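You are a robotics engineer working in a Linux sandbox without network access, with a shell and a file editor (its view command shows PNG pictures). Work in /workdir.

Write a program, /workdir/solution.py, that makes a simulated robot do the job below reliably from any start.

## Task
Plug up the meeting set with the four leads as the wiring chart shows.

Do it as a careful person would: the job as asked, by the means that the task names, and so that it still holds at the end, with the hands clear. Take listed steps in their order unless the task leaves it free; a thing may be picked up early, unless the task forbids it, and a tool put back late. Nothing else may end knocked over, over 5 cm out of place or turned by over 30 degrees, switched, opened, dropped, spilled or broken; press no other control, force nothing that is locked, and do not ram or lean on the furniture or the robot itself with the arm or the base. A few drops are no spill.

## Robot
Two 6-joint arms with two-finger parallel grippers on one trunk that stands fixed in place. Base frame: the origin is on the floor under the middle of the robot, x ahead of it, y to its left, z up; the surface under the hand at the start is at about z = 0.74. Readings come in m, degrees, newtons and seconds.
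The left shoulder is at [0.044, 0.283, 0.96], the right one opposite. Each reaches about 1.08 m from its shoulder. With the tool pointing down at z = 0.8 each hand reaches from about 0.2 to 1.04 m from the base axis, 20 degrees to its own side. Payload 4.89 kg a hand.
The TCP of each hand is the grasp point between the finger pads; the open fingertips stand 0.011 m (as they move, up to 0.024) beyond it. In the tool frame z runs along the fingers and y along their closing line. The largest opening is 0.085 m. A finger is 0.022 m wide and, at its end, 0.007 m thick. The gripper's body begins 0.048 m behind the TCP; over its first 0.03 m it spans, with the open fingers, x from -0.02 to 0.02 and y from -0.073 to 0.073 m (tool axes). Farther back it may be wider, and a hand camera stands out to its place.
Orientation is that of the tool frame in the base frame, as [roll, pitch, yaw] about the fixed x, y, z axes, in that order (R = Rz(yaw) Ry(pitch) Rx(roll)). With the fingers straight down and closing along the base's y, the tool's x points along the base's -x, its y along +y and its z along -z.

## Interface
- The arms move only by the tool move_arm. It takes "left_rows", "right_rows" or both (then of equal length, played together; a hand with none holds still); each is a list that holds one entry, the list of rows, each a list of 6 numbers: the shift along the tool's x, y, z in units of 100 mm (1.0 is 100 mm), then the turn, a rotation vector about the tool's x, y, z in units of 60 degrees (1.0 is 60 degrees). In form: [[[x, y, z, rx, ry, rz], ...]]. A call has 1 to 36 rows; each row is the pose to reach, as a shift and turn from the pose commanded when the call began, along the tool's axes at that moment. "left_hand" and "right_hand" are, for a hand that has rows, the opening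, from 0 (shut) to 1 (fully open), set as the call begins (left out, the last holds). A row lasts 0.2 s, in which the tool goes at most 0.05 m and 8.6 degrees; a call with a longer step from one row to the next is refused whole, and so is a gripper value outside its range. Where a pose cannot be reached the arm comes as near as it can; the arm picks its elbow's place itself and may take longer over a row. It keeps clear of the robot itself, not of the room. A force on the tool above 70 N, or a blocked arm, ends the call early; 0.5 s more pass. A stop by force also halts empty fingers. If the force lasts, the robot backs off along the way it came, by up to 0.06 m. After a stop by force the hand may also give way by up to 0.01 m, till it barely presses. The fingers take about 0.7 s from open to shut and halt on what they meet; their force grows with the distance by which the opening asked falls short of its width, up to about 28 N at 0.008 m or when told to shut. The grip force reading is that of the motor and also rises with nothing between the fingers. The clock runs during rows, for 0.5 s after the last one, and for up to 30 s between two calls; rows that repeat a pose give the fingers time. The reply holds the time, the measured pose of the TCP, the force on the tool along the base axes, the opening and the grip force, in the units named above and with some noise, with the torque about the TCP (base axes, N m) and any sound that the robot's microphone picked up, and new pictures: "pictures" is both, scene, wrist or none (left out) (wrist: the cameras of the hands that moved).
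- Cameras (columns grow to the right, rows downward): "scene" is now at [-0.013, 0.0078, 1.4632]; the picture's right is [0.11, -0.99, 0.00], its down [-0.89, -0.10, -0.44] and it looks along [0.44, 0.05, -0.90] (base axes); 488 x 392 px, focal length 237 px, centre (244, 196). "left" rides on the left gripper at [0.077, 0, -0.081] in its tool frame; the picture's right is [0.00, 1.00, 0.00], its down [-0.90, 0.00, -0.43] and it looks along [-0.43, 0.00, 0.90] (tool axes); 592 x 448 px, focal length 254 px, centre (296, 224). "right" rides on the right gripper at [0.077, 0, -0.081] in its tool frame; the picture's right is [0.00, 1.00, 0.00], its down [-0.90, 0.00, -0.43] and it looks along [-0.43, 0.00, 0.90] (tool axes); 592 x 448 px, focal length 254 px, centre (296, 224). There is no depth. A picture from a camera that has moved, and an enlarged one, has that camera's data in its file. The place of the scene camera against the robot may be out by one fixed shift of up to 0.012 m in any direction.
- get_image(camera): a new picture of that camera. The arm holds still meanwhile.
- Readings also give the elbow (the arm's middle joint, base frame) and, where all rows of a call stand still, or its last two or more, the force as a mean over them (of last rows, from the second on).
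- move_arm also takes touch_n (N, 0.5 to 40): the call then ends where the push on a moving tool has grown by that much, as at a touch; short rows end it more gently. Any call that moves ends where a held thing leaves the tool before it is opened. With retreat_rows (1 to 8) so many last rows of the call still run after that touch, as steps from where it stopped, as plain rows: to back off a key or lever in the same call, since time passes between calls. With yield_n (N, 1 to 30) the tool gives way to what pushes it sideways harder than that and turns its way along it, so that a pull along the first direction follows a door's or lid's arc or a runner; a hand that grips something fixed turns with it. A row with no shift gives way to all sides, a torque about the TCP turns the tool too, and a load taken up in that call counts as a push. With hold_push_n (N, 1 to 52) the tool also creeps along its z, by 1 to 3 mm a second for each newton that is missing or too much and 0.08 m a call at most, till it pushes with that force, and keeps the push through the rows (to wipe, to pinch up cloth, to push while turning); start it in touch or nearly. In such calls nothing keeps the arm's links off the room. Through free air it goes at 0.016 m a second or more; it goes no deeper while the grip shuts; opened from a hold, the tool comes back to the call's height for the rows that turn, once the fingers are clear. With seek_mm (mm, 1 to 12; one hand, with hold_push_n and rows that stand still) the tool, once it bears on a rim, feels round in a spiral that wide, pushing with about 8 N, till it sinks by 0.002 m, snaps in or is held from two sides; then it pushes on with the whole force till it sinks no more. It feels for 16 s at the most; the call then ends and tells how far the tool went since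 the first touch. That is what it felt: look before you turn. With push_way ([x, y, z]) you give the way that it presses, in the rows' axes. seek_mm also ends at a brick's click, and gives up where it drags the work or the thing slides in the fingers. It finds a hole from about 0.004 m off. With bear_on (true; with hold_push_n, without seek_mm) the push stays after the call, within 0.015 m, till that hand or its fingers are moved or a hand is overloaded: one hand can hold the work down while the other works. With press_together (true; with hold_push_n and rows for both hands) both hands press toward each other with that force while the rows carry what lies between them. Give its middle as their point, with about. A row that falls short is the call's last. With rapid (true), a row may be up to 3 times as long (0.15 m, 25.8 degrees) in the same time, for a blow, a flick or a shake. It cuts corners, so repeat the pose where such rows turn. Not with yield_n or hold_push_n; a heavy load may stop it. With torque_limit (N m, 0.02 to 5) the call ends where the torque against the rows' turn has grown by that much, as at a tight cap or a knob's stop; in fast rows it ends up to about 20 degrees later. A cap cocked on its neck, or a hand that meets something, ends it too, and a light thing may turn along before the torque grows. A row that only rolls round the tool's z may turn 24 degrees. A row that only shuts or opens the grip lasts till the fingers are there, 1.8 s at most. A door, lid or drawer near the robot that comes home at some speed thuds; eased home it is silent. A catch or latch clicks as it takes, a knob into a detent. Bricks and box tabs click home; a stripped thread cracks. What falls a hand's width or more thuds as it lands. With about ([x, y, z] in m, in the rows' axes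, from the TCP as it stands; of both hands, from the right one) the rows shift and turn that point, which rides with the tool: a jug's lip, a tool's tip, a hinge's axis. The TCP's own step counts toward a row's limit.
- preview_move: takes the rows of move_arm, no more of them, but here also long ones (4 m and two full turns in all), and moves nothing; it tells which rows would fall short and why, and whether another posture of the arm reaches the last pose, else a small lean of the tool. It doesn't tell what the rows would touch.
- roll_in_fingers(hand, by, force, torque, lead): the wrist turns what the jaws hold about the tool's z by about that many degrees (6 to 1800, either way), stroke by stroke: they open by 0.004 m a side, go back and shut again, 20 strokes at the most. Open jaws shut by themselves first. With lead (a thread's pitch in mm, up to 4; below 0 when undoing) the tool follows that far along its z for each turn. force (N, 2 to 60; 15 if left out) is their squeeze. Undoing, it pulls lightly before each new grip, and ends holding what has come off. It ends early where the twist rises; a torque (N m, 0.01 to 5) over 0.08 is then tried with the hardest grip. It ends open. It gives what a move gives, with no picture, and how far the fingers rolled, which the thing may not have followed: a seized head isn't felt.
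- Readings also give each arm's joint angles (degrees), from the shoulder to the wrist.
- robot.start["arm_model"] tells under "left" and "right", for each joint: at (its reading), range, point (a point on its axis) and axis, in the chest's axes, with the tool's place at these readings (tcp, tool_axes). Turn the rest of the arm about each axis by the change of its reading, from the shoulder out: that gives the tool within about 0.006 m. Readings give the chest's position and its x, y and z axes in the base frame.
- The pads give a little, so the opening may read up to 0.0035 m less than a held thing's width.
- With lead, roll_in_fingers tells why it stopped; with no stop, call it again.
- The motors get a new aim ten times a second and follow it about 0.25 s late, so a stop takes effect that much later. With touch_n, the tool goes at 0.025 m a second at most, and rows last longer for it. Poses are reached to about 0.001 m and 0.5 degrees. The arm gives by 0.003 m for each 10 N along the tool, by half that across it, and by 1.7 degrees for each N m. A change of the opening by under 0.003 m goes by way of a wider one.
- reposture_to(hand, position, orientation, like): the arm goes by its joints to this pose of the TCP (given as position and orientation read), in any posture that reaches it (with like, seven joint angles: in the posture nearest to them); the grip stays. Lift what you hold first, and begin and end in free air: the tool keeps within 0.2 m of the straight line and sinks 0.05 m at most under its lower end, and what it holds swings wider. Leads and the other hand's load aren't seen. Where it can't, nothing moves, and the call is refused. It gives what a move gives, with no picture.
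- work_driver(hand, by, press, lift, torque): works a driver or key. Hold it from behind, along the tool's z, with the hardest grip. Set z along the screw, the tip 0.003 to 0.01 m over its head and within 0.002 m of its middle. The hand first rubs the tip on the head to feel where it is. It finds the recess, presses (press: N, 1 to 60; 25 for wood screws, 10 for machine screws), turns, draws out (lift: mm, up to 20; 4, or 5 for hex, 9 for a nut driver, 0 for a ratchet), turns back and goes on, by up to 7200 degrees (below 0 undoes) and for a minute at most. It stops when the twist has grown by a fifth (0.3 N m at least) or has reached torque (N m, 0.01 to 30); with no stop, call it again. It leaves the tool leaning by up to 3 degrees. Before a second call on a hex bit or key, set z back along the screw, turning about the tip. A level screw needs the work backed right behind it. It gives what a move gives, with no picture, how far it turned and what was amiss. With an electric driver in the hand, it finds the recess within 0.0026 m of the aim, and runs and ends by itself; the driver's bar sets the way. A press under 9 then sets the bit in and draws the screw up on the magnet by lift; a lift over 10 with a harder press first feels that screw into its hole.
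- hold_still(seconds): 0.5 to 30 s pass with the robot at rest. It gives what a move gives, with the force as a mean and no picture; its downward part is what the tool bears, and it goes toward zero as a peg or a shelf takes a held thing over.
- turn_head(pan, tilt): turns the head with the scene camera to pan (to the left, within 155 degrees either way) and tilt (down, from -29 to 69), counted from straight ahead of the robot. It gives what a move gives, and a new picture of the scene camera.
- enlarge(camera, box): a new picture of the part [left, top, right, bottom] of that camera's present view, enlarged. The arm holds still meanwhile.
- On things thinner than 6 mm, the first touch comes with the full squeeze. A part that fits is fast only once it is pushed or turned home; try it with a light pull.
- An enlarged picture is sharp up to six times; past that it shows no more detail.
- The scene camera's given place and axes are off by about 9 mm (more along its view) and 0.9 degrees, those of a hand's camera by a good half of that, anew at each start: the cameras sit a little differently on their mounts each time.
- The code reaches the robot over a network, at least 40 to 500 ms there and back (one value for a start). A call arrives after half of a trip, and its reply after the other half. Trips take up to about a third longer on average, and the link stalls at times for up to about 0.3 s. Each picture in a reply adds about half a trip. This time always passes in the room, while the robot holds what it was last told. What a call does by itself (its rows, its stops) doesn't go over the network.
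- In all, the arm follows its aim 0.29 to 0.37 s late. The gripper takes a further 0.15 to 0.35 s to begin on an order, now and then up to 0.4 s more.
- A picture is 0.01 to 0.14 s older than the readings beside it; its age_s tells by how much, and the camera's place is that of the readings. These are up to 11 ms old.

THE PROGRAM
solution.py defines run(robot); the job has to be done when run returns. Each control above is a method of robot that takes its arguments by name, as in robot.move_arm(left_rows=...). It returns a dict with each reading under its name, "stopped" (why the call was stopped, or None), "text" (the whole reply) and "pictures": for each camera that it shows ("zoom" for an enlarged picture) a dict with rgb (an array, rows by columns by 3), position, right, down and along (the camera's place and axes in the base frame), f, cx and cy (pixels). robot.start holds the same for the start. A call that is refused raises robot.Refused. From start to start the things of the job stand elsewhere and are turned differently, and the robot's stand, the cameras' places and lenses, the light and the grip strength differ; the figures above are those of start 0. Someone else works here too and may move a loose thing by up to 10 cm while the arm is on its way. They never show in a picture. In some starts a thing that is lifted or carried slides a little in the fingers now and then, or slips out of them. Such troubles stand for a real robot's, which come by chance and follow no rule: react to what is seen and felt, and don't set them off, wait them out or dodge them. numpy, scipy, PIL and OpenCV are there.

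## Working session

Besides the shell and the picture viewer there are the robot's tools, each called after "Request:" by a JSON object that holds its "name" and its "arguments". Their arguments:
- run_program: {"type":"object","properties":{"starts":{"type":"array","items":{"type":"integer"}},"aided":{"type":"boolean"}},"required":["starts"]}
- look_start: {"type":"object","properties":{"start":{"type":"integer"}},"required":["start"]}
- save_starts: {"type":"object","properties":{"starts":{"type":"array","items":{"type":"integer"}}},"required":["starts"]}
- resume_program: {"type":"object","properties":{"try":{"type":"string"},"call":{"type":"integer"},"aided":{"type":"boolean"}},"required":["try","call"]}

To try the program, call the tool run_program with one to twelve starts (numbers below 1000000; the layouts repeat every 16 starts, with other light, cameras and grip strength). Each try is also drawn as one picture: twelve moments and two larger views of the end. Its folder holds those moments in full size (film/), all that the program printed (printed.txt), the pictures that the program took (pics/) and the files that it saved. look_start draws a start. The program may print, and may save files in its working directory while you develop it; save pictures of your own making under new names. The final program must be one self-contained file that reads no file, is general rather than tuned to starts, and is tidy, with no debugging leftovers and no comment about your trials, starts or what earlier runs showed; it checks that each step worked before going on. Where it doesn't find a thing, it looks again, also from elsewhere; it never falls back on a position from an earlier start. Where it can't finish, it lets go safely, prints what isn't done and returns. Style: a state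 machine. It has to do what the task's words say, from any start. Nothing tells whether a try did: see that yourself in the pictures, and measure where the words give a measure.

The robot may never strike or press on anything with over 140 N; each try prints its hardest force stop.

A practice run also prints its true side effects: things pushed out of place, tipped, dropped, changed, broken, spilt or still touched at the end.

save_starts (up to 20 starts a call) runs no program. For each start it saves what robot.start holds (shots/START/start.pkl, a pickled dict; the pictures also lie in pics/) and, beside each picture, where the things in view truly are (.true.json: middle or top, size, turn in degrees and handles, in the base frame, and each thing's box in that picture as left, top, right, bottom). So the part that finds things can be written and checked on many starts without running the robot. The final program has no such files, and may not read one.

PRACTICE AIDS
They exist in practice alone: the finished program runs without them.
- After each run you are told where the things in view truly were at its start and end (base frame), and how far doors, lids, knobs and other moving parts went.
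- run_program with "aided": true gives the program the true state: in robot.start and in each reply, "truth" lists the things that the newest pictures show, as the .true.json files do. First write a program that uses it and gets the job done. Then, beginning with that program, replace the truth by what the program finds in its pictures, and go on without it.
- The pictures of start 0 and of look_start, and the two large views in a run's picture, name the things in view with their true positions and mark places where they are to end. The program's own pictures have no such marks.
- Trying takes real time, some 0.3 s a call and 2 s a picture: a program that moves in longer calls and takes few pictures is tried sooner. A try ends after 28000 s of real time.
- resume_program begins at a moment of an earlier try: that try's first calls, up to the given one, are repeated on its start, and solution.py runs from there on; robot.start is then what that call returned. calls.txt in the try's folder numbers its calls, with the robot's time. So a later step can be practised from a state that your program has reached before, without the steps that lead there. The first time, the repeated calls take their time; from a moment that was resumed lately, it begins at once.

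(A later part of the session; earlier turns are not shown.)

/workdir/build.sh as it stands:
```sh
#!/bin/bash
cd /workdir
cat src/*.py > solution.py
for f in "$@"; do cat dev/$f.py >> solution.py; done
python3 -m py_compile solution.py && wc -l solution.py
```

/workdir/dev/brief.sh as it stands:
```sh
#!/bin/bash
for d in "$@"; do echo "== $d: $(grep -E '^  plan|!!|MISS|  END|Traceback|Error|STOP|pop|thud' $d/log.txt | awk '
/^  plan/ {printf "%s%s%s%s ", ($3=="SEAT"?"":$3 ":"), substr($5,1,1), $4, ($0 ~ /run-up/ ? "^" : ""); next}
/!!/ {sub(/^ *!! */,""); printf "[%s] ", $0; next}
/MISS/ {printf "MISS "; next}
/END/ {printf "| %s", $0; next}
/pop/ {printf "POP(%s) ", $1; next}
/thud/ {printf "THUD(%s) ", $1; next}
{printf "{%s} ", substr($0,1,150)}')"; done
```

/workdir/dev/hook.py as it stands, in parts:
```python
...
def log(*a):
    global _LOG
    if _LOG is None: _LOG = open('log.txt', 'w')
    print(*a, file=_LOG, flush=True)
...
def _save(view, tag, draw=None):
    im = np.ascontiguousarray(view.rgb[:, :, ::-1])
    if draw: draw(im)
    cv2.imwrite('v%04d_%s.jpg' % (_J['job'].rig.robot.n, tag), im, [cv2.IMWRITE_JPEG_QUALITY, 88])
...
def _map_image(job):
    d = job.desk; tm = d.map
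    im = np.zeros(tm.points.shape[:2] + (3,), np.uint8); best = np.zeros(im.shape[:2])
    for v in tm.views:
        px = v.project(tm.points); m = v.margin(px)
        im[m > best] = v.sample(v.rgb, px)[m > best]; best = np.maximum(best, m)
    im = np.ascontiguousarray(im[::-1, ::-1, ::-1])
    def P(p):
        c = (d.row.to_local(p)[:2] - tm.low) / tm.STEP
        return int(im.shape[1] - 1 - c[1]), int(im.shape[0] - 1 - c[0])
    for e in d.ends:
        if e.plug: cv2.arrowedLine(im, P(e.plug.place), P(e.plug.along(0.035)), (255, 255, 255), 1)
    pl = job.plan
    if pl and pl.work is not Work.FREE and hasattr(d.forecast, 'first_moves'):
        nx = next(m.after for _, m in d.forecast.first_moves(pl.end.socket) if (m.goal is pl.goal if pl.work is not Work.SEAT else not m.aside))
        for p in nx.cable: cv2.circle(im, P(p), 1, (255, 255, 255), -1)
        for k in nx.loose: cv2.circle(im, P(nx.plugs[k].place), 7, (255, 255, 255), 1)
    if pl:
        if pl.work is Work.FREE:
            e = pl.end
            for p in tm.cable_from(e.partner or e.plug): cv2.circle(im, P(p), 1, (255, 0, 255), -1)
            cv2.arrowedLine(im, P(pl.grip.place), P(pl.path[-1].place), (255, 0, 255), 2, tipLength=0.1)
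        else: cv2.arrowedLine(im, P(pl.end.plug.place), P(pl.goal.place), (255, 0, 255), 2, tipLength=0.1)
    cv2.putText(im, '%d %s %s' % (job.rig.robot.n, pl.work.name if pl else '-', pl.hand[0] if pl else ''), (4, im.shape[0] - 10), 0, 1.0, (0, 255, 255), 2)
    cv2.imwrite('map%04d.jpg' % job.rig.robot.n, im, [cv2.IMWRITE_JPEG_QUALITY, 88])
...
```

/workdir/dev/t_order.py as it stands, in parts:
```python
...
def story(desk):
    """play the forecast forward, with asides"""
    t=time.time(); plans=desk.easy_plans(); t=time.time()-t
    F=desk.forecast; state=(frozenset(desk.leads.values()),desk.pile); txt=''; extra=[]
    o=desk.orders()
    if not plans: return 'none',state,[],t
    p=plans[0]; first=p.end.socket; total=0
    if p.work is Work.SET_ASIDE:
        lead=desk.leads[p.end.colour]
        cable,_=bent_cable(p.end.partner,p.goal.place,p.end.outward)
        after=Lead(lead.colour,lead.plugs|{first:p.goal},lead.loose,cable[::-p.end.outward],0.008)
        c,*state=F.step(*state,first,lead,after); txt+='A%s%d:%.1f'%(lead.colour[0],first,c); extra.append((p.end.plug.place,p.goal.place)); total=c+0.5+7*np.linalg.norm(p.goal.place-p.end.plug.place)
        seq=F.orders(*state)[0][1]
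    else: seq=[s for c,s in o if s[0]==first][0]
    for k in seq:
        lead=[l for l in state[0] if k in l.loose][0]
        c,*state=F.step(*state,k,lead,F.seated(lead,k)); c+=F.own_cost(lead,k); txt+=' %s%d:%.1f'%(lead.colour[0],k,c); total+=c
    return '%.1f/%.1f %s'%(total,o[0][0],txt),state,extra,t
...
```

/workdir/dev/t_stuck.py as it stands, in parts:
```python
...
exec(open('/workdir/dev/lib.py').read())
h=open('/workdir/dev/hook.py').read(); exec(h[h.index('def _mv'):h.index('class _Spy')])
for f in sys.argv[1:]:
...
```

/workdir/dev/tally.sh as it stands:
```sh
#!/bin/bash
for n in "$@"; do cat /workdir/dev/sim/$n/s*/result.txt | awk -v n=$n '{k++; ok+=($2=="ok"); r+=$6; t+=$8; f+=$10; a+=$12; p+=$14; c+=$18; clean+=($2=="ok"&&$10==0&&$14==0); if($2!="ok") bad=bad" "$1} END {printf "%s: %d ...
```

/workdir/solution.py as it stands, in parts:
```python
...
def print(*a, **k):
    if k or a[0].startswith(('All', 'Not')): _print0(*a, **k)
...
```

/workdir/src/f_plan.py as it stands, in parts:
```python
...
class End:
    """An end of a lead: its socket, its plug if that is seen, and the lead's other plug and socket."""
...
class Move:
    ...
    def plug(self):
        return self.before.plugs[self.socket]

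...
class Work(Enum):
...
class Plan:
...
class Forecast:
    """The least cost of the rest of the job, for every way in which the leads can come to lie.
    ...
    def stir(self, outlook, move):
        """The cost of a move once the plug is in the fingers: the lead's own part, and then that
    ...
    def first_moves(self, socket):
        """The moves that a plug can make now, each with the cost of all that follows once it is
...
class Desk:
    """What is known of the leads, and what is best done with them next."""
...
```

View /workdir/runs/032_start65/film.png

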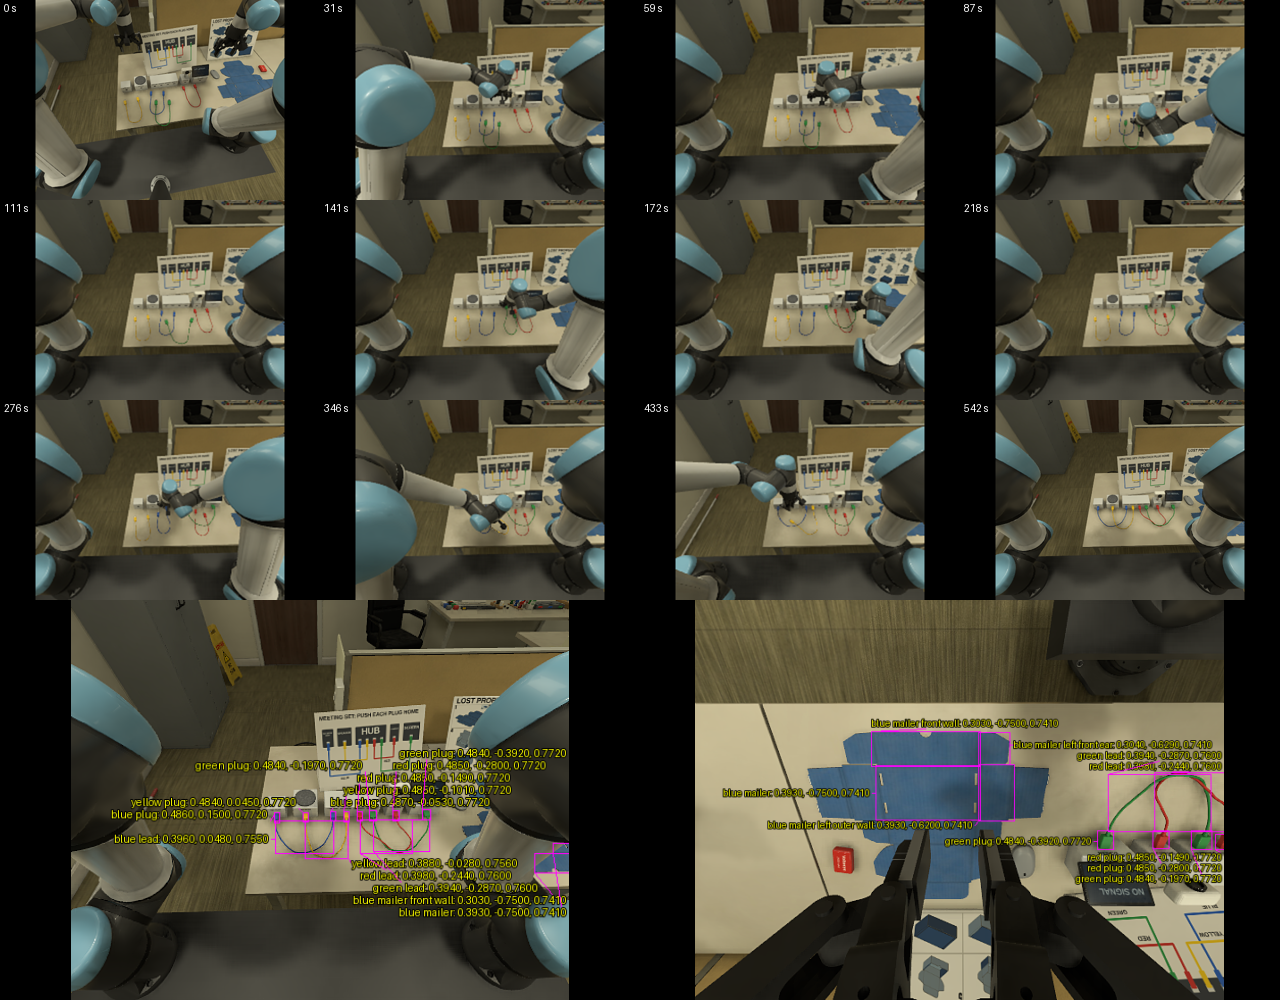

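```bash
cd /workdir && cat > dev/force.py <<'E'


# ======== forced paths
_rc0 = read_chart; _RC = [0]
def read_chart(view, row):
    _RC[0] += 1
    r = _rc0(view, row); log('  chart', _RC[0], r); _save(view, 'chart')
    return r if _RC[0] >= 3 else None
_plans0 = Desk.plans; _FORCED = set()
def _plans(self, easy_only):
    n = len(self.seated)
    if n in (3, 6) and n not in _FORCED:
        if easy_only: return []
        _FORCED.add(n); opts = []
        F = self.forecast
        for o in F.outlooks:
            for m in o.moves:
                if m.before is o.now and m.socket in self.seated:
                    own, *others = F.stir(o, m)
                    rest = F.rest[tuple(e.lies.index(m.after) if e is o else 0 for e in F.outlooks)]
                    opts.append((own + sum(c[0] for c in others) + rest, m))
        opts.sort(key=lambda x: x[0])
        return [Plan(Work.UNPLUG, End(m.plug.colour, m.socket, m.plug), goal=m.goal) for c, m in opts[:1]] + _plans0(self, easy_only)
    return _plans0(self, easy_only)
Desk.plans = _plans
_fm0 = Forecast.first_moves
E
python3 - <<'E'
p='/workdir/dev/hook.py'
s=open(p).read()
s=s.replace("""        nx = next(m.after for _, m in d.forecast.first_moves(pl.end.socket) if (m.goal is pl.goal if pl.work is not Work.SEAT else not m.aside))
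""","""        nx = next(m.after for o in d.forecast.outlooks for m in o.moves if m.before is o.now and m.socket == pl.end.socket and (m.goal is pl.goal if pl.work is not Work.SEAT else not m.aside))
""")
open(p,'w').write(s)
E
./build.sh hook force
```

```text
1877 solution.py
```

Request:
{"name": "run_program", "arguments": {"starts": [55,64,66,67]}}

```text
start 55: the program ran to its end; ended at 752 s after 355 calls; force stops 0; side effects: none; picture: runs/033_start55/film.png
truly, at the start (base frame, m): blue lead middle [0.464, 0.006, 0.743]; blue plug middle [0.563, 0.06, 0.746], turned -85.0 degrees; blue plug middle [0.57, -0.03, 0.746], turned -85.0 degrees; yellow lead middle [0.427, 0.232, 0.743]; yellow plug middle [0.528, 0.275, 0.745], turned -90.0 degrees; yellow plug middle [0.528, 0.185, 0.745], turned -90.0 degrees; red lead middle [0.43, -0.319, 0.743]; red plug middle [0.52, -0.254, 0.745], turned -78.0 degrees; red plug middle [0.538, -0.342, 0.745], turned -78.0 degrees; green lead middle [0.448, -0.129, 0.743]; green plug middle [0.547, -0.078, 0.746], turned -87.0 degrees; green plug middle [0.552, -0.168, 0.746], turned -87.0 degrees; blue mailer left inner wall middle [0.493, -0.451, 0.741], turned to 0.0 degrees (shut 90.0, open 0.0); grey travel mouse middle [0.66, -0.445, 0.751], turned -82.0 degrees; blue mailer left wall top middle [0.493, -0.485, 0.741], turned to 0.0 degrees (shut 90.0, open 0.0); blue mailer left outer wall middle [0.493, -0.52, 0.741], turned to -0.0 degrees (shut 90.0, open 0.0)
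truly, at the end (base frame, m): blue lead middle [0.496, 0.148, 0.756]; blue plug middle [0.587, 0.25, 0.772], turned -90.0 degrees; blue plug middle [0.587, 0.047, 0.772], turned -90.0 degrees; yellow lead middle [0.488, 0.072, 0.757]; yellow plug middle [0.585, 0.145, 0.772], turned -90.0 degrees; yellow plug middle [0.585, -0.001, 0.772], turned -90.0 degrees; red lead middle [0.487, -0.115, 0.757]; red plug middle [0.584, -0.049, 0.772], turned -90.0 degrees; red plug middle [0.584, -0.18, 0.772], turned -90.0 degrees; green lead middle [0.494, -0.194, 0.758]; green plug middle [0.584, -0.097, 0.772], turned -90.0 degrees; green plug middle [0.584, -0.293, 0.773], turned -90.0 degrees; blue mailer front wall middle [0.402, -0.65, 0.741], turned to 0.0 degrees (shut 90.0, open 0.0); blue mailer right front ear middle [0.403, -0.771, 0.741], turned to -0.0 degrees (shut 90.0, open 0.0); blue mailer left front ear middle [0.403, -0.529, 0.741], turned to -0.0 degrees (shut 90.0, open 0.0); blue mailer middle [0.493, -0.65, 0.741], turned -90.0 degrees
truly, parts that move: blue mailer left inner wall turns from 90 (shut) to 0 (open) degrees: 0 at the start, 0 to 0 on the way, 0 at the end; blue mailer left wall top turns from 90 (shut) to 0 (open) degrees: 0 at the start, 0 to 0 on the way, 0 at the end; blue mailer left outer wall turns from 90 (shut) to 0 (open) degrees: -0 at the start, -0 to -0 on the way, -0 at the end; blue mailer front wall turns from 90 (shut) to 0 (open) degrees: 0 at the start, 0 to 0 on the way, 0 at the end; blue mailer right front ear turns from 90 (shut) to 0 (open) degrees: -0 at the start, -0 to -0 on the way, -0 at the end; blue mailer left front ear turns from 90 (shut) to 0 (open) degrees: -0 at the start, -0 to -0 on the way, -0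 at the end; desk power switch turns from -8 (shut) to 8 (open) degrees: 8 at the start, 8 to 8 on the way, 8 at the end; blue mailer left back ear turns from 90 (shut) to 0 (open) degrees: 0 at the start, 0 to 0 on the way, 0 at the end
All eight plugs are home.

start 64: the program ran to its end; ended at 768 s after 395 calls; force stops 0; side effects: none; picture: runs/033_start64/film.png
truly, at the start (base frame, m): blue lead middle [0.317, 0.065, 0.743]; blue plug middle [0.415, 0.101, 0.746], turned -85.0 degrees; blue plug middle [0.423, 0.011, 0.746], turned -85.0 degrees; yellow lead middle [0.237, 0.23, 0.743]; yellow plug middle [0.335, 0.28, 0.745], turned -87.0 degrees; yellow plug middle [0.34, 0.19, 0.745], turned -87.0 degrees; red lead middle [0.275, -0.165, 0.743]; red plug middle [0.385, -0.177, 0.745], turned -120.0 degrees; red plug middle [0.34, -0.255, 0.745], turned -120.0 degrees; green lead middle [0.236, -0.083, 0.745]; green plug middle [0.302, 0.006, 0.746], turned -60.0 degrees; green plug middle [0.347, -0.072, 0.746], turned -61.0 degrees; wiring chart middle [0.683, 0.0, 0.873], turned -103.0 degrees; grey travel mouse middle [0.51, -0.395, 0.751], turned -82.0 degrees; blue mailer left inner wall middle [0.343, -0.401, 0.741], turned to 0.0 degrees (shut 90.0, open 0.0); blue mailer left lid wing middle [0.523, -0.49, 0.741], turned to 0.0 degrees (shut 90.0, open 0.0)
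truly, at the end (base frame, m): blue lead middle [0.346, 0.205, 0.758]; blue plug middle [0.437, 0.3, 0.772], turned -90.0 degrees; blue plug middle [0.437, 0.097, 0.772], turned -90.0 degrees; yellow lead middle [0.338, 0.122, 0.757]; yellow plug middle [0.434, 0.195, 0.772], turned -90.0 degrees; yellow plug middle [0.434, 0.049, 0.772], turned -90.0 degrees; red lead middle [0.337, -0.064, 0.757]; red plug middle [0.434, 0.001, 0.772], turned -90.0 degrees; red plug middle [0.434, -0.13, 0.772], turned -90.0 degrees; green lead middle [0.343, -0.145, 0.76]; green plug middle [0.434, -0.047, 0.772], turned -89.0 degrees; green plug middle [0.434, -0.243, 0.772], turned -90.0 degrees; blue mailer right front ear middle [0.253, -0.721, 0.741], turned to -0.0 degrees (shut 90.0, open 0.0); blue mailer right outer wall middle [0.343, -0.73, 0.741], turned to -0.0 degrees (shut 90.0, open 0.0); blue mailer front wall middle [0.252, -0.6, 0.741], turned to 0.0 degrees (shut 90.0, open 0.0); blue mailer right wall top middle [0.343, -0.765, 0.741], turned to 0.0 degrees (shut 90.0, open 0.0)
truly, parts that move: blue mailer left inner wall turns from 90 (shut) to 0 (open) degrees: 0 at the start, 0 to 0 on the way, 0 at the end; blue mailer left lid wing turns from 90 (shut) to 0 (open) degrees: 0 at the start, 0 to 0 on the way, 0 at the end; blue mailer right outer wall turns from 90 (shut) to 0 (open) degrees: -0 at the start, -0 to -0 on the way, -0 at the end; blue mailer front wall turns from 90 (shut) to 0 (open) degrees: 0 at the start, 0 to 0 on the way, 0 at the end; blue mailer right inner wall turns from 90 (shut) to 0 (open) degrees: 0 at the start, 0 to 0 on the way, 0 at the end; blue mailer right front ear turns from 90 (shut) to 0 (open) degrees: -0 at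 the start, -0 to -0 on the way, -0 at the end; blue mailer back wall turns from 90 (shut) to 0 (open) degrees: -0 at the start, -0 to -0 on the way, -0 at the end; blue mailer left wall top turns from 90 (shut) to 0 (open) degrees: 0 at the start, 0 to 0 on the way, 0 at the end
All eight plugs are home.

start 66: the program ran to its end; ended at 711 s after 320 calls; force stops 0; side effects: none; picture: runs/033_start66/film.png
truly, at the start (base frame, m): blue lead middle [0.466, -0.026, 0.743]; blue plug middle [0.568, 0.015, 0.746], turned -89.0 degrees; blue plug middle [0.57, -0.075, 0.746], turned -89.0 degrees; yellow lead middle [0.462, 0.18, 0.743]; yellow plug middle [0.571, 0.194, 0.745], turned -106.0 degrees; yellow plug middle [0.546, 0.108, 0.745], turned -106.0 degrees; red lead middle [0.383, -0.287, 0.743]; red plug middle [0.48, -0.233, 0.745], turned -84.0 degrees; red plug middle [0.489, -0.322, 0.745], turned -84.0 degrees; green lead middle [0.391, -0.17, 0.743]; green plug middle [0.468, -0.09, 0.746], turned -68.0 degrees; green plug middle [0.502, -0.173, 0.746], turned -68.0 degrees; blue mailer left inner wall middle [0.493, -0.501, 0.741], turned to 0.0 degrees (shut 90.0, open 0.0); grey travel mouse middle [0.66, -0.495, 0.751], turned -82.0 degrees; blue mailer left wall top middle [0.493, -0.535, 0.741], turned to 0.0 degrees (shut 90.0, open 0.0); blue mailer left outer wall middle [0.493, -0.57, 0.741], turned to -0.0 degrees (shut 90.0, open 0.0)
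truly, at the end (base frame, m): blue lead middle [0.495, 0.101, 0.758]; blue plug middle [0.586, 0.2, 0.772], turned -90.0 degrees; blue plug middle [0.587, -0.003, 0.772], turned -90.0 degrees; yellow lead middle [0.488, 0.021, 0.756]; yellow plug middle [0.584, 0.095, 0.772], turned -90.0 degrees; yellow plug middle [0.585, -0.051, 0.772], turned -90.0 degrees; red lead middle [0.487, -0.164, 0.757]; red plug middle [0.585, -0.099, 0.772], turned -90.0 degrees; red plug middle [0.585, -0.23, 0.772], turned -90.0 degrees; green lead middle [0.494, -0.244, 0.761]; green plug middle [0.584, -0.147, 0.772], turned -90.0 degrees; green plug middle [0.585, -0.343, 0.772], turned -90.0 degrees; blue mailer front wall middle [0.403, -0.7, 0.741], turned to 0.0 degrees (shut 90.0, open 0.0); blue mailer left front ear middle [0.404, -0.579, 0.741], turned to -0.0 degrees (shut 90.0, open 0.0); blue mailer right front ear middle [0.404, -0.821, 0.741], turned to -0.0 degrees (shut 90.0, open 0.0); blue mailer middle [0.493, -0.7, 0.741], turned -90.0 degrees
truly, parts that move: blue mailer left inner wall turns from 90 (shut) to 0 (open) degrees: 0 at the start, 0 to 0 on the way, 0 at the end; blue mailer left wall top turns from 90 (shut) to 0 (open) degrees: 0 at the start, 0 to 0 on the way, 0 at the end; blue mailer left outer wall turns from 90 (shut) to 0 (open) degrees: -0 at the start, -0 to -0 on the way, -0 at the end; blue mailer front wall turns from 90 (shut) to 0 (open) degrees: 0 at the start, 0 to 0 on the way, 0 at the end; blue mailer left front ear turns from 90 (shut) to 0 (open) degrees: -0 at the start, -0 to -0 on the way, -0 at the end; blue mailer right front ear turns from 90 (shut) to 0 (open) degrees: -0 at the start, -0 to -0 on the way, -0 at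 the end; desk power switch turns from -8 (shut) to 8 (open) degrees: 8 at the start, 8 to 8 on the way, 8 at the end; blue mailer left back ear turns from 90 (shut) to 0 (open) degrees: 0 at the start, 0 to 0 on the way, 0 at the end
All eight plugs are home.

start 67: the program ran to its end; ended at 628 s after 332 calls; force stops 0; side effects: none; picture: runs/033_start67/film.png
truly, at the start (base frame, m): blue lead middle [0.462, 0.025, 0.743]; blue plug middle [0.554, 0.089, 0.746], turned -79.0 degrees; blue plug middle [0.572, 0.001, 0.746], turned -79.0 degrees; yellow lead middle [0.45, 0.201, 0.743]; yellow plug middle [0.555, 0.235, 0.745], turned -96.0 degrees; yellow plug middle [0.546, 0.145, 0.745], turned -96.0 degrees; red lead middle [0.454, -0.262, 0.743]; red plug middle [0.564, -0.253, 0.745], turned -109.0 degrees; red plug middle [0.535, -0.338, 0.745], turned -109.0 degrees; green lead middle [0.46, -0.119, 0.743]; green plug middle [0.561, -0.074, 0.746], turned -90.0 degrees; green plug middle [0.562, -0.164, 0.746], turned -90.0 degrees; wiring chart middle [0.884, 0.066, 0.873], turned -100.0 degrees; blue mailer left inner wall middle [0.543, -0.451, 0.741], turned to 0.0 degrees (shut 90.0, open 0.0); blue mailer left wall top middle [0.543, -0.485, 0.741], turned to 0.0 degrees (shut 90.0, open 0.0); grey travel mouse middle [0.71, -0.445, 0.751], turned -82.0 degrees
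truly, at the end (base frame, m): blue lead middle [0.546, 0.148, 0.757]; blue plug middle [0.636, 0.25, 0.772], turned -90.0 degrees; blue plug middle [0.636, 0.047, 0.772], turned -90.0 degrees; yellow lead middle [0.538, 0.072, 0.758]; yellow plug middle [0.634, 0.145, 0.772], turned -90.0 degrees; yellow plug middle [0.634, -0.001, 0.773], turned -90.0 degrees; red lead middle [0.537, -0.114, 0.757]; red plug middle [0.634, -0.049, 0.772], turned -90.0 degrees; red plug middle [0.634, -0.18, 0.772], turned -90.0 degrees; green lead middle [0.544, -0.195, 0.755]; green plug middle [0.634, -0.097, 0.772], turned -90.0 degrees; green plug middle [0.634, -0.293, 0.771], turned -90.0 degrees; blue mailer front wall middle [0.452, -0.65, 0.741], turned to 0.0 degrees (shut 90.0, open 0.0); blue mailer right front ear middle [0.453, -0.771, 0.741], turned to -0.0 degrees (shut 90.0, open 0.0); blue mailer left front ear middle [0.453, -0.529, 0.741], turned to -0.0 degrees (shut 90.0, open 0.0); blue mailer middle [0.543, -0.65, 0.741], turned -90.0 degrees
truly, parts that move: blue mailer left inner wall turns from 90 (shut) to 0 (open) degrees: 0 at the start, 0 to 0 on the way, 0 at the end; blue mailer left wall top turns from 90 (shut) to 0 (open) degrees: 0 at the start, 0 to 0 on the way, 0 at the end; blue mailer front wall turns from 90 (shut) to 0 (open) degrees: 0 at the start, 0 to 0 on the way, 0 at the end; blue mailer right front ear turns from 90 (shut) to 0 (open) degrees: -0 at the start, -0 to -0 on the way, -0 at the end; blue mailer left front ear turns from 90 (shut) to 0 (open) degrees: -0 at the start, -0 to -0 on the way, -0 at the end; desk power switch turns from -8 (shut) to 8 (open) degrees: 8 at the start, 8 to 8 on the way, 8 at the end; blue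 mailer left outer wall turns from 90 (shut) to 0 (open) degrees: -0 at the start, -0 to -0 on the way, -0 at the end; blue mailer left back ear turns from 90 (shut) to 0 (open) degrees: 0 at the start, 0 to 0 on the way, 0 at the end
All eight plugs are home.
```

```bash
cd /workdir && dev/brief.sh runs/033_* | sed 's/{[^}]*}//g; s/SET_ASIDE:/~/g'; grep -H "  chart" runs/033_*/log.txt | cut -c1-140; grep -A14 "^UNPLUG" runs/033_start55/log.txt | cut -c1-220 | head -40; dev/tally.sh p4
```

```text
== runs/033_start55: ~b0 b2 y3 ~y1 b0 UNPLUG:y3 POP(#132) y1 y3 ~g7 ~g5 r4 r6 UNPLUG:r6 POP(#274) r6 g5^ g7 |   END [0, 1, 2, 3, 4, 5, 6, 7] rounds 16 troubles 0 calls 355 t 752
== runs/033_start64: ~b0 b2  [carry stopped in row 7 (left hand): the held thing left the tool; the commanded pose is now the measured one] b2 y3 ~y1 b0 UNPLUG:b0 POP(#147) y1 g5 [align the plug has moved too far in the fingers] b0 ~g7 g5 r4 UNPLUG:b2 POP(#295) b2 ~r6 g7 r6 |   END [0, 1, 2, 3, 4, 5, 6, 7] rounds 18 troubles 2 calls 395 t 768
== runs/033_start66: ~b0 b2 y3 b0 UNPLUG:b2 POP(#114) b2 y1 g5 r4 UNPLUG:y1 POP(#220) y1 ~g7 r6 g7 |   END [0, 1, 2, 3, 4, 5, 6, 7] rounds 14 troubles 0 calls 320 t 711
== runs/033_start67: b2 ~r4 g5 g7 UNPLUG:g7 POP(#115) g7 y3 ~y1 b0 MISS r4 UNPLUG:y3 POP(#248) r6 y1 y3 |   END [0, 1, 2, 3, 4, 5, 6, 7] rounds 14 troubles 0 calls 332 t 628
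runs/033_start55/log.txt:  chart 1 ('blue', 'yellow', 'blue', 'yellow', 'red', 'green', 'red', 'green')
runs/033_start55/log.txt:  chart 2 ('blue', 'yellow', 'blue', 'yellow', 'red', 'green', 'red', 'green')
runs/033_start55/log.txt:  chart 3 ('blue', 'yellow', 'blue', 'yellow', 'red', 'green', 'red', 'green')
runs/033_start64/log.txt:  chart 1 ('blue', 'yellow', 'blue', 'yellow', 'red', 'green', 'red', 'green')
runs/033_start64/log.txt:  chart 2 ('blue', 'yellow', 'blue', 'yellow', 'red', 'green', 'red', 'green')
runs/033_start64/log.txt:  chart 3 ('blue', 'yellow', 'blue', 'yellow', 'red', 'green', 'red', 'green')
runs/033_start66/log.txt:  chart 1 ('blue', 'yellow', 'blue', 'yellow', 'red', 'green', 'red', 'green')
runs/033_start66/log.txt:  chart 2 ('blue', 'yellow', 'blue', 'yellow', 'red', 'green', 'red', 'green')
runs/033_start66/log.txt:  chart 3 ('blue', 'yellow', 'blue', 'yellow', 'red', 'green', 'red', 'green')
runs/033_start67/log.txt:  chart 1 ('blue', 'yellow', 'blue', 'yellow', 'red', 'green', 'red', 'green')
runs/033_start67/log.txt:  chart 2 ('blue', 'yellow', 'blue', 'yellow', 'red', 'green', 'red', 'green')
runs/033_start67/log.txt:  chart 3 ('blue', 'yellow', 'blue', 'yellow', 'red', 'green', 'red', 'green')
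UNPLUG (t=307)
    #129 t316.2 l n28 [-20.5  23.8  41.1] [-179.9, 15.0, 179.8] F[ 0.  -0.5  0. ] w31.1 g0 left_hand=0.36
    #130 t318.1 l n2 [-22.2  23.6  21.7] [-179.9, 15.0, -179.7] F[ 0.2 -0.2 -0.3] w31.1 g0 touch_n=7.00
    #131 t320.5 l n4 [-22.2  23.4  21.7] [-179.9, 15.0, -179.7] F[-0.4 -0.5  0.2] w17.5 g21 left_hand=0.00
    #132 t323.8 l n12 [-54.3  24.4  20.7] [-179.9, 15.0, 179.8] F[-0.5  0.1 -0.7] w17.5 g21 touch_n=25.00 | heard: pop
LAY_DOWN (t=324)
    #133 preview ok
    #134 t326.7 l n8 [-77.1  -0.7  13.9] [179.8, 15.1, -177.8] F[ 0.3 -0.5 -0.3] w17.5 g20 
    #135 t328.6 l n2 [-78.7  -0.9  -4.8] [179.8, 15.1, -177.3] F[ 0.7 -0.1  0.4] w17.5 g21 touch_n=6.00
RELEASE (t=329)
    #136 t330.9 l n4 [-78.7  -0.9  -4.8] [179.8, 15.1, -177.3] F[-0.1 -0.1  0.1] w26.0 g0 left_hand=0.31
    #137 t332.5 l n3 [-83.    0.1  25.3] [179.8, 15.1, -177.3] F[-1.   0.1  0. ] w26.0 g0 
SURVEY (t=332)
LOOK_CLOSELY (t=332)
    #138 t339.0 l n28 [-315.9  715.4  307. ] [-179.8, 0.0, 179.9] F[ 0.6 -0.3  0.1] w26.0 g0 
--
UNPLUG (t=590)
    #271 t596.1 r n22 [ -23.9 -153.9   39.2] [-179.7, 15.1, 180.0] F[-0.1  0.6 -0.4] w31.3 g0 right_hand=0.36
    #272 t598.0 r n2 [ -22.5 -154.3   20.5] [179.8, 15.0, 179.9] F[ 0.   0.3 -0.1] w31.3 g0 touch_n=7.00
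    #273 t600.5 r n4 [ -22.7 -155.2   20.5] [179.9, 15.0, 179.8] F[-0.4 -1.8  0.3] w17.1 g21 right_hand=0.00
    #274 t603.8 r n12 [ -50.8 -154.1   20.3] [179.9, 14.8, -179.8] F[ 0.3  0.  -0.2] w16.9 g20 touch_n=25.00 | heard: pop
LAY_DOWN (t=604)
    #275 preview ok
    #276 t607.7 r n13 [ -74.6 -194.3   13.9] [-180.0, 15.1, 137.7] F[-0.4  0.5  0.4] w16.9 g21 
    #277 t609.6 r n2 [ -74.6 -194.5   -5.5] [-179.9, 15.0, 137.1] F[0.9 0.4 0.3] w16.9 g21 touch_n=6.00
RELEASE (t=610)
    #278 t611.5 r n4 [ -74.6 -194.5   -5.5] [-179.9, 15.0, 137.1] F[-0.1 -0.1 -0.2] w26.0 g0 right_hand=0.30
    #279 t613.1 r n3 [ -77.8 -194.3   24.3] [180.0, 15.0, 137.1] F[0.9 0.  0.7] w26.0 g0 
SURVEY (t=613)
LOOK_CLOSELY (t=613)
    #280 t618.0 r n20 [-315.4 -667.1  308. ] [180.0, 0.0, -179.9] F[ 0.1 -0.1 -1.5] w26.0 g0 
p4: 28/28 ok, clean 21, rounds 11.9 troubles 0.8 free 0.25 aside 2.82 pops 0.11 cpu 87  failed:
```

```bash
cd /workdir && for f in $(grep -l "heard: .*pop" runs/0[12]*/log.txt runs/03[012]*/log.txt); do echo "== $f"; awk '/heard: .*pop/ {print substr($0,1,150); p=1; next} p&&/^LOOK_CLOSELY/ {q=1; next} q&&/fit/ {s=s sprintf(" %s:%s/%s", substr($2,1,1), $0 ~ /share/ ? gensub(/.*share ([0-9.]+).*/,"\\1",1) : "", gensub(/.*change \[ *([-0-9.]+).*/,"\\1",1))} q&&/^[A-Z]/ {print "   ", s, "->", $1; s=""; p=0; q=0}' $f; done 2>&1 | head -90
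```

```text
== runs/012_start3/log.txt
    #3 t103.8 r n4 [-33.1 -70.8  22.2] [-179.8, 16.1, 180.0] F[0.8, 1.3, -1.0] w20.7 g20  | heard: pop
    #6 t109.0 r n4 [-34.9 -70.9  22.1] [-180.0, 16.0, -179.8] F[0.4, 1.2, 0.2] w20.7 g20  | heard: pop
    #9 t114.2 r n4 [-34.5 -70.8  19.5] [-179.8, 15.7, -180.0] F[0.6, -0.5, -0.8] w20.7 g19  | heard: pop
    #12 t119.5 r n4 [-33.7 -70.9  25. ] [-179.9, 15.8, -179.6] F[0.0, -0.2, 0.4] w20.7 g20  | heard: pop
    #18 t129.4 r n4 [-33.8 -70.8  26.7] [-179.9, 16.0, 180.0] F[-0.5, 0.0, -0.9] w20.7 g20  | heard: pop
    #27 t144.0 r n4 [-35.3 -73.4  21.4] [-179.6, 15.4, -179.8] F[0.0, -0.8, -0.6] w20.9 g20  | heard: pop
    #33 t153.8 r n4 [-35.8 -74.6  21.1] [-179.9, 15.5, 180.0] F[-0.2, 0.6, 0.2] w21.2 g20  | heard: pop
    #39 t163.7 r n4 [-35.2 -75.4  20.6] [-179.7, 15.5, -179.8] F[0.2, 0.1, 0.5] w21.0 g20  | heard: pop
    #42 t168.9 r n4 [-33.7 -70.2  23.4] [179.9, 11.5, -179.5] F[-0.8, -0.4, 0.9] w21.0 g19  | heard: pop
    #45 t174.4 r n4 [-36.5 -70.8  18.6] [179.8, 19.4, -179.7] F[0.0, 0.5, -1.3] w21.0 g20  | heard: pop
    #48 t179.6 r n4 [-37.6 -71.3  16.4] [179.9, 23.5, -179.6] F[0.3, -0.4, 0.4] w21.0 g20  | heard: pop
    #51 t185.1 r n4 [-36.4 -72.9  21.2] [179.9, 16.0, -175.9] F[-0.3, -0.4, 0.1] w21.0 g20  | heard: pop
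    #54 t190.3 r n4 [-34.9 -70.6  21.5] [-179.9, 15.8, 180.0] F[-0.6, -0.1, -0.2] w21.0 g19  | heard: pop
== runs/013_start3/log.txt
    #3 t75.0 l n4 [-37.7  71.2  20.1] [-179.7, 16.0, -180.0] F[1.3, -0.9, -0.3] w15.0 g20  | heard: pop
    #6 t80.4 l n4 [-37.9  72.   21.5] [-179.8, 16.2, 179.6] F[1.1, 0.4, 0.5] w15.0 g20  | heard: pop
    #9 t85.9 l n4 [-43.9  71.9  19. ] [-180.0, 14.9, -179.9] F[-0.5, -0.6, 0.1] w15.0 g20  | heard: pop
    #12 t91.3 l n4 [-37.   72.2  22.4] [-179.9, 16.0, 180.0] F[-0.2, 0.6, -0.2] w15.0 g20  | heard: pop
    #18 t101.4 l n4 [-37.4  71.   23.8] [-179.9, 16.0, -179.9] F[-0.5, 0.0, -0.8] w15.1 g20  | heard: pop
    #24 t111.4 l n4 [-36.3  73.4  19.2] [-180.0, 15.5, -179.8] F[-0.2, -0.8, -0.7] w14.9 g20  | heard: pop
    #27 t116.8 l n4 [-37.9  71.   19.8] [-179.7, 15.6, 179.9] F[-0.1, -0.4, 0.3] w14.9 g20  | heard: pop
    #30 t122.5 l n4 [-38.8  74.9  18.6] [179.9, 15.5, -179.9] F[0.0, -0.3, 0.2] w15.1 g20  | heard: pop
    #42 t141.7 l n4 [-36.9  71.4  23.6] [-179.8, 11.6, 179.8] F[-0.8, 0.3, 0.4] w14.5 g20  | heard: pop
    #45 t147.3 l n4 [-39.7  72.6  17.6] [-179.8, 20.0, 179.8] F[0.2, -0.1, 0.5] w14.5 g20  | heard: pop
    #51 t157.8 l n4 [-36.7  67.8  19.5] [-179.5, 15.8, -176.2] F[-0.2, -0.1, -0.4] w14.6 g20  | heard: pop
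    #54 t163.2 l n4 [-38.8  71.1  19.7] [-179.9, 15.4, 179.7] F[0.3, 0.3, -0.2] w14.6 g20  | heard: pop
== runs/014_start3/log.txt
    #240 t389.1 l n26 [-242.4   71.    11.6] [180.0, -0.2, -99.6] F[-0.3  0.7  0.5] w3.7 g20  | heard: pop
     -> RECOVER
    #317 t501.1 l n16 [-256.2  128.5   12. ] [-180.0, 0.2, -132.2] F[ 1.  -0.1 -0.2] w3.3 g20  | heard: pop
     -> RECOVER
== runs/016_start13/log.txt
    #419 t780.0 l n15 [-54.2 274.2  23.8] [179.7, 8.4, -179.7] F[ 0.4 -1.6 -0.3] w15.0 g30  | heard: pop
     b:0.00/0. y:0.00/0. b:0.96/0.4 y:0.97/-1. r:0.99/0.4 g:0.96/0.8 r:0.98/0.4 g:0.97/0.5 -> CHOOSE
== runs/020_start10/log.txt
    #30 t206.0 r n12 [-20.3  23.8  23.2] [-179.0, 13.4, -178.5] F[ 0.3  3.6 -1.1] w16.9 g22 touch_n=20.00 | heard: snap, pop | touch
== runs/022_start18/log.txt
    #206 t396.6 r n17 [-318.7 -615.8  311. ] [180.0, -0.1, -180.0] F[-0.3 -0.3  0. ] w12.6 g0  | heard: pop
     b:0.93/1.2 y:0.96/1.2 b:0.93/1.1 y:0.96/0.8 r:0.99/0.8 g:0.97/1.2 r:0.96/0.9 g:0.00/0. -> CHOOSE
== runs/022_start23/log.txt
    #189 t382.3 l n19 [-148.   198.2   12. ] [179.7, 0.1, -162.8] F[ 0.2 -1.6  0.2] w3.4 g29  | heard: pop
     b:0.00/0. y:0.00/0. b:0.96/0.7 y:0.97/-1. r:0.99/0.5 g:0.97/0.9 r:0.98/0.5 g:0.95/0.7 -> CHOOSE
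== runs/027_start31/log.txt
    #108 t260.1 l n15 [-173.5 -183.    16.8] [179.9, 8.1, 156.4] F[ 0.3 -0.1 -0.4] w20.6 g26  | heard: pop
     b:0.00/0. y:0.00/0. b:0.00/0. y:0.00/0. r:0.00/0. g:0.00/0. r:0.98/0.3 -> PRESS
== runs/028_start41/log.txt
    #219 t526.5 l n16 [-53.8 275.3  25.1] [179.9, 15.4, 179.5] F[ 0.4 -0.3 -0.4] w15.4 g29  | heard: pop, pop
     b:0.00/0. y:0.97/0.8 b:0.00/0. y:0.98/0.8 r:0.00/0. g:0.00/0. r:0.00/0. g:0.94/1.2 -> CHOOSE
== runs/030_start57/log.txt
    #158 t312.0 r n27 [ -51.8 -266.7   22.2] [-179.6, 15.0, 179.8] F[ 0.3  0.7 -0.4] w21.1 g30  | heard: pop
     b:0.00/0. y:0.95/0.4 b:0.94/0.1 -> PRESS
    #224 t434.4 l n20 [-55.  273.7  21.4] [179.9, 15.1, 179.9] F[ 0.3 -0.  -0.3] w15.7 g30  | heard: pop, pop
     b:0.91/-0.4 y:0.90/-0.6 b:0.94/0.6 y:0.97/0.4 r:0.00/0. g:0.07/-12.5 r:0.00/0. g:0.00/0. -> CHOOSE
    #406 t731.4 r n23 [-171.2 -167.8   10.8] [179.9, 0.2, -134.3] F[ 0.   1.3 -0.1] w2.4 g30  | heard: pop
    #410 t741.1 r n21 [-267.  -614.5  305.9] [179.8, -0.3, 180.0] F[ 0.5  0.2 -1. ] w11.6 g0  | heard: pop, thud, thud
     b:0.00/0. y:0.92/-0.3 b:0.94/-0.5 y:0.97/0.6 r:0.99/0.8 g:0.00/0. r:0.97/0.5 g:0.00/0. -> CHOOSE
    #427 t767.7 l n17 [-191.1  132.5   11.9] [179.8, -0.4, -112.5] F[ 0.7  0.1 -0.5] w4.0 g30  | heard: pop
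     b:0.00/0. y:0.95/-0.1 b:0.94/-0.8 y:0.00/0. r:0.99/0.8 g:0.00/0. r:0.96/0.5 g:0.00/0. -> CHOOSE
== runs/031_start73/log.txt
    #326 t622.5 r n26 [ -51.2 -265.7   21.7] [179.7, 15.6, 179.4] F[ 0.4  1.2 -0. ] w21.2 g21  | heard: pop
     b:0.00/0. y:0.97/1.4 b:0.96/-0.6 -> PRESS
    #359 t694.2 r n21 [-266.4 -614.4  310.5] [-179.9, 0.1, -180.0] F[0.  0.9 0.8] w10.1 g0  | heard: pop
     b:0.00/0. y:0.96/1.4 b:0.96/1.2 y:0.99/1.1 r:0.00/0. g:0.74/-5.2 -> PRESS
```

```bash
cd /workdir && ./build.sh && (python3 -m pyflakes solution.py 2>&1 | head; python3 -m pycodestyle --version 2>&1 | head -1); python3 - <<'E'
import ast,re,collections
s=open('/workdir/solution.py').read(); t=ast.parse(s)
words=collections.Counter(re.findall(r'[A-Za-z_][A-Za-z_0-9]*',s))
defs=set()
for n in ast.walk(t):
    if isinstance(n,(ast.FunctionDef,ast.ClassDef)): defs.add(n.name)
    if isinstance(n,ast.Name) and isinstance(n.ctx,ast.Store): defs.add(n.id)
    if isinstance(n,ast.Attribute) and isinstance(n.ctx,ast.Store): defs.add(n.attr)
    if isinstance(n,ast.alias): defs.add(n.asname or n.name)
    if isinstance(n,ast.arg): defs.add(n.arg)
print('once:',[d for d in defs if words[d]==1])
# unused locals
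for f in ast.walk(t):
    if isinstance(f,ast.FunctionDef):
        st={n.id for n in ast.walk(f) if isinstance(n,ast.Name) and isinstance(n.ctx,ast.Store)}|{a.arg for a in f.args.args}
        ld={n.id for n in ast.walk(f) if isinstance(n,ast.Name) and isinstance(n.ctx,ast.Load)}
        u=st-ld-{'_','self'}
        if u: print(f.name,u)
        if f.end_lineno-f.lineno>30: print('long',f.name,f.end_lineno-f.lineno)
L=s.splitlines()
print(collections.Counter(min(len(l)//5*5,135) for l in L if len(l)>100))
E
grep -n '.\{121,\}' src/*.py | cut -c1-175
```

```text
1706 solution.py
python3.13: No module named pyflakes
python3.13: No module named pycodestyle
once: ['grasp', 'pinch', 'look_closely', 'finish', 'lay_down', 'inspect', 'recover', 'carry', 'release', 'choose', 'press', 'survey', 'find_set', 'align']
long plugs 33
long pinches 33
Counter({105: 41, 110: 39, 100: 30, 115: 23, 120: 18, 125: 7, 130: 4})
src/b_rig.py:49:                steps += steps[-1].steps_to(step.shifted(way * max(0.0, least / np.linalg.norm(way) - 1.0)), stride, swing + 0.1)
src/d_plugs.py:217:        bridged = cv2.morphologyEx(self.tints[colour], cv2.MORPH_CLOSE, cv2.getStructuringElement(cv2.MORPH_ELLIPSE, (9, 9)))
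src/d_plugs.py:259:            scores = (scores[:, None] - 1.2 * bends ** 2).ravel() + self.at(gain, ends) + self.at(gain, ends - links / 2)
src/f_plan.py:21:SPOTS = np.array([(x, y) for x, first in ((-70, -320), (-105, -300), (-145, -320)) for y in range(first, 310, 40)]) / 1000
src/f_plan.py:279:        self.bodies = np.array([[[lie.plugs[k].along(way) for way in (-0.008, 0.012)] for k in self.sockets] for lie in self.lies])
src/f_plan.py:328:        return cost + (other in lie.loose) * np.interp(gap, (-0.03, 0.01, 0.05, 0.10, 0.27, 0.36), (7.0, 2.2, 0.6, 0.0, 0.0, 1.2))
src/f_plan.py:355:        swept = np.sum(self.loose * np.interp(gaps_between(self.bodies, sweep).min(2), (0.005, 0.02), (0.3, 0.0)), axis=1)
src/f_plan.py:357:        dragged = np.array([0.2, 1.7, 2.0])[loose] * np.interp(np.max(covered * shifts[1:], axis=1), (0.0, 0.18), (0.3, 1.0))
src/f_plan.py:373:        steps = {outlook: [(outlook.lies.index(move.before), outlook.lies.index(move.after), self.costs(outlook, move, seen))
src/f_plan.py:375:        self.rest = reduce(np.add.outer, [np.float32(np.where(outlook.loose.any(1), np.inf, 0.0)) for outlook in outlooks])
src/f_plan.py:389:        on_top = (other.loose.sum(1) == 1) | (under or other.belongs_apart(lie) or lie is outlook.now or len(lie.loose) > 1)
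src/f_plan.py:400:                         + 2.5 * np.maximum(after - before, 0.0) + (2.0 * other.hindrance(move.goal, 0.002) if move.aside else 0.0))
src/f_plan.py:417:                    rest = self.rest[tuple(each.lies.index(move.after) if each is outlook else 0 for each in self.outlooks)]
src/f_plan.py:446:            loose = [plug for plug in self.map.plugs(colour, self.seated_plugs()) if on_table(self.row, plug.place)][:len(free)]
src/f_plan.py:462:        pile = {(colour, other) for colour, other in itertools.permutations(lies, 2) if self.map.covers(other, lies[colour].cable)}
src/f_plan.py:489:            if on_table(self.row, tip) and self.clear([tip], 0.015) and self.fits([grip.shifted(slide)], plug.width + 2 * PLAY):
src/f_plan.py:515:                options += [(1.3 * taking + cost, Plan(Work.SET_ASIDE if move.aside else Work.SEAT, end, goal=move.goal))
src/f_plan.py:521:        return [plan for cost, plan in sorted(options, key=lambda option: option[0]) if cost < best + 0.6 or not easy_only]
src/f_plan.py:543:            if own < 0.4 or beside > 0.02 or across or not on_table(self.row, place) or self.setbacks_at(end, place, True):
src/f_plan.py:555:                crossed = self.map.cover(route + level_points(*np.linspace([-0.011] * 2, 0.011, 5).T), but=end.colour) > 0.0
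src/f_plan.py:558:                cost += 1.0 + 14.0 * rest + 2.0 * crossed + 60.0 * max(0.0, 0.045 - np.linalg.norm(goal.place[:2] - place[:2]))
src/g_job.py:108:                and self.rig.reaches(plan.hand, [self.above(replace(plan.grip, lean=0.0)), *path, self.above(path[-1])]))
src/g_job.py:114:            for plan.hand in self.hands_for(plan.grip.place) if desk.fits([plan.grip, *plan.path], PINCH_OPENING) else ():
src/g_job.py:115:                if self.rig.reaches(plan.hand, [self.above(plan.grip), plan.grip, *plan.path, self.above(plan.path[-1])]):
src/g_job.py:141:        self.rig.go(plan.hand, self.above(plan.grip), plan.grip.shifted(0.02 * UP), opening=plan.end.plug.width + 4 * PLAY)
src/g_job.py:216:        return [self.row.to_base(box_corners([-0.30, -0.03 * SIDE[hand], -SOCKET_HEIGHT], [0.0, 0.38 * SIDE[hand], 0.01]))
src/g_job.py:324:        back, ready, home = (pose_that_brings(*self.held, plug_at(self.socket_row, plan.end.socket, plan.end.colour, gap))
```

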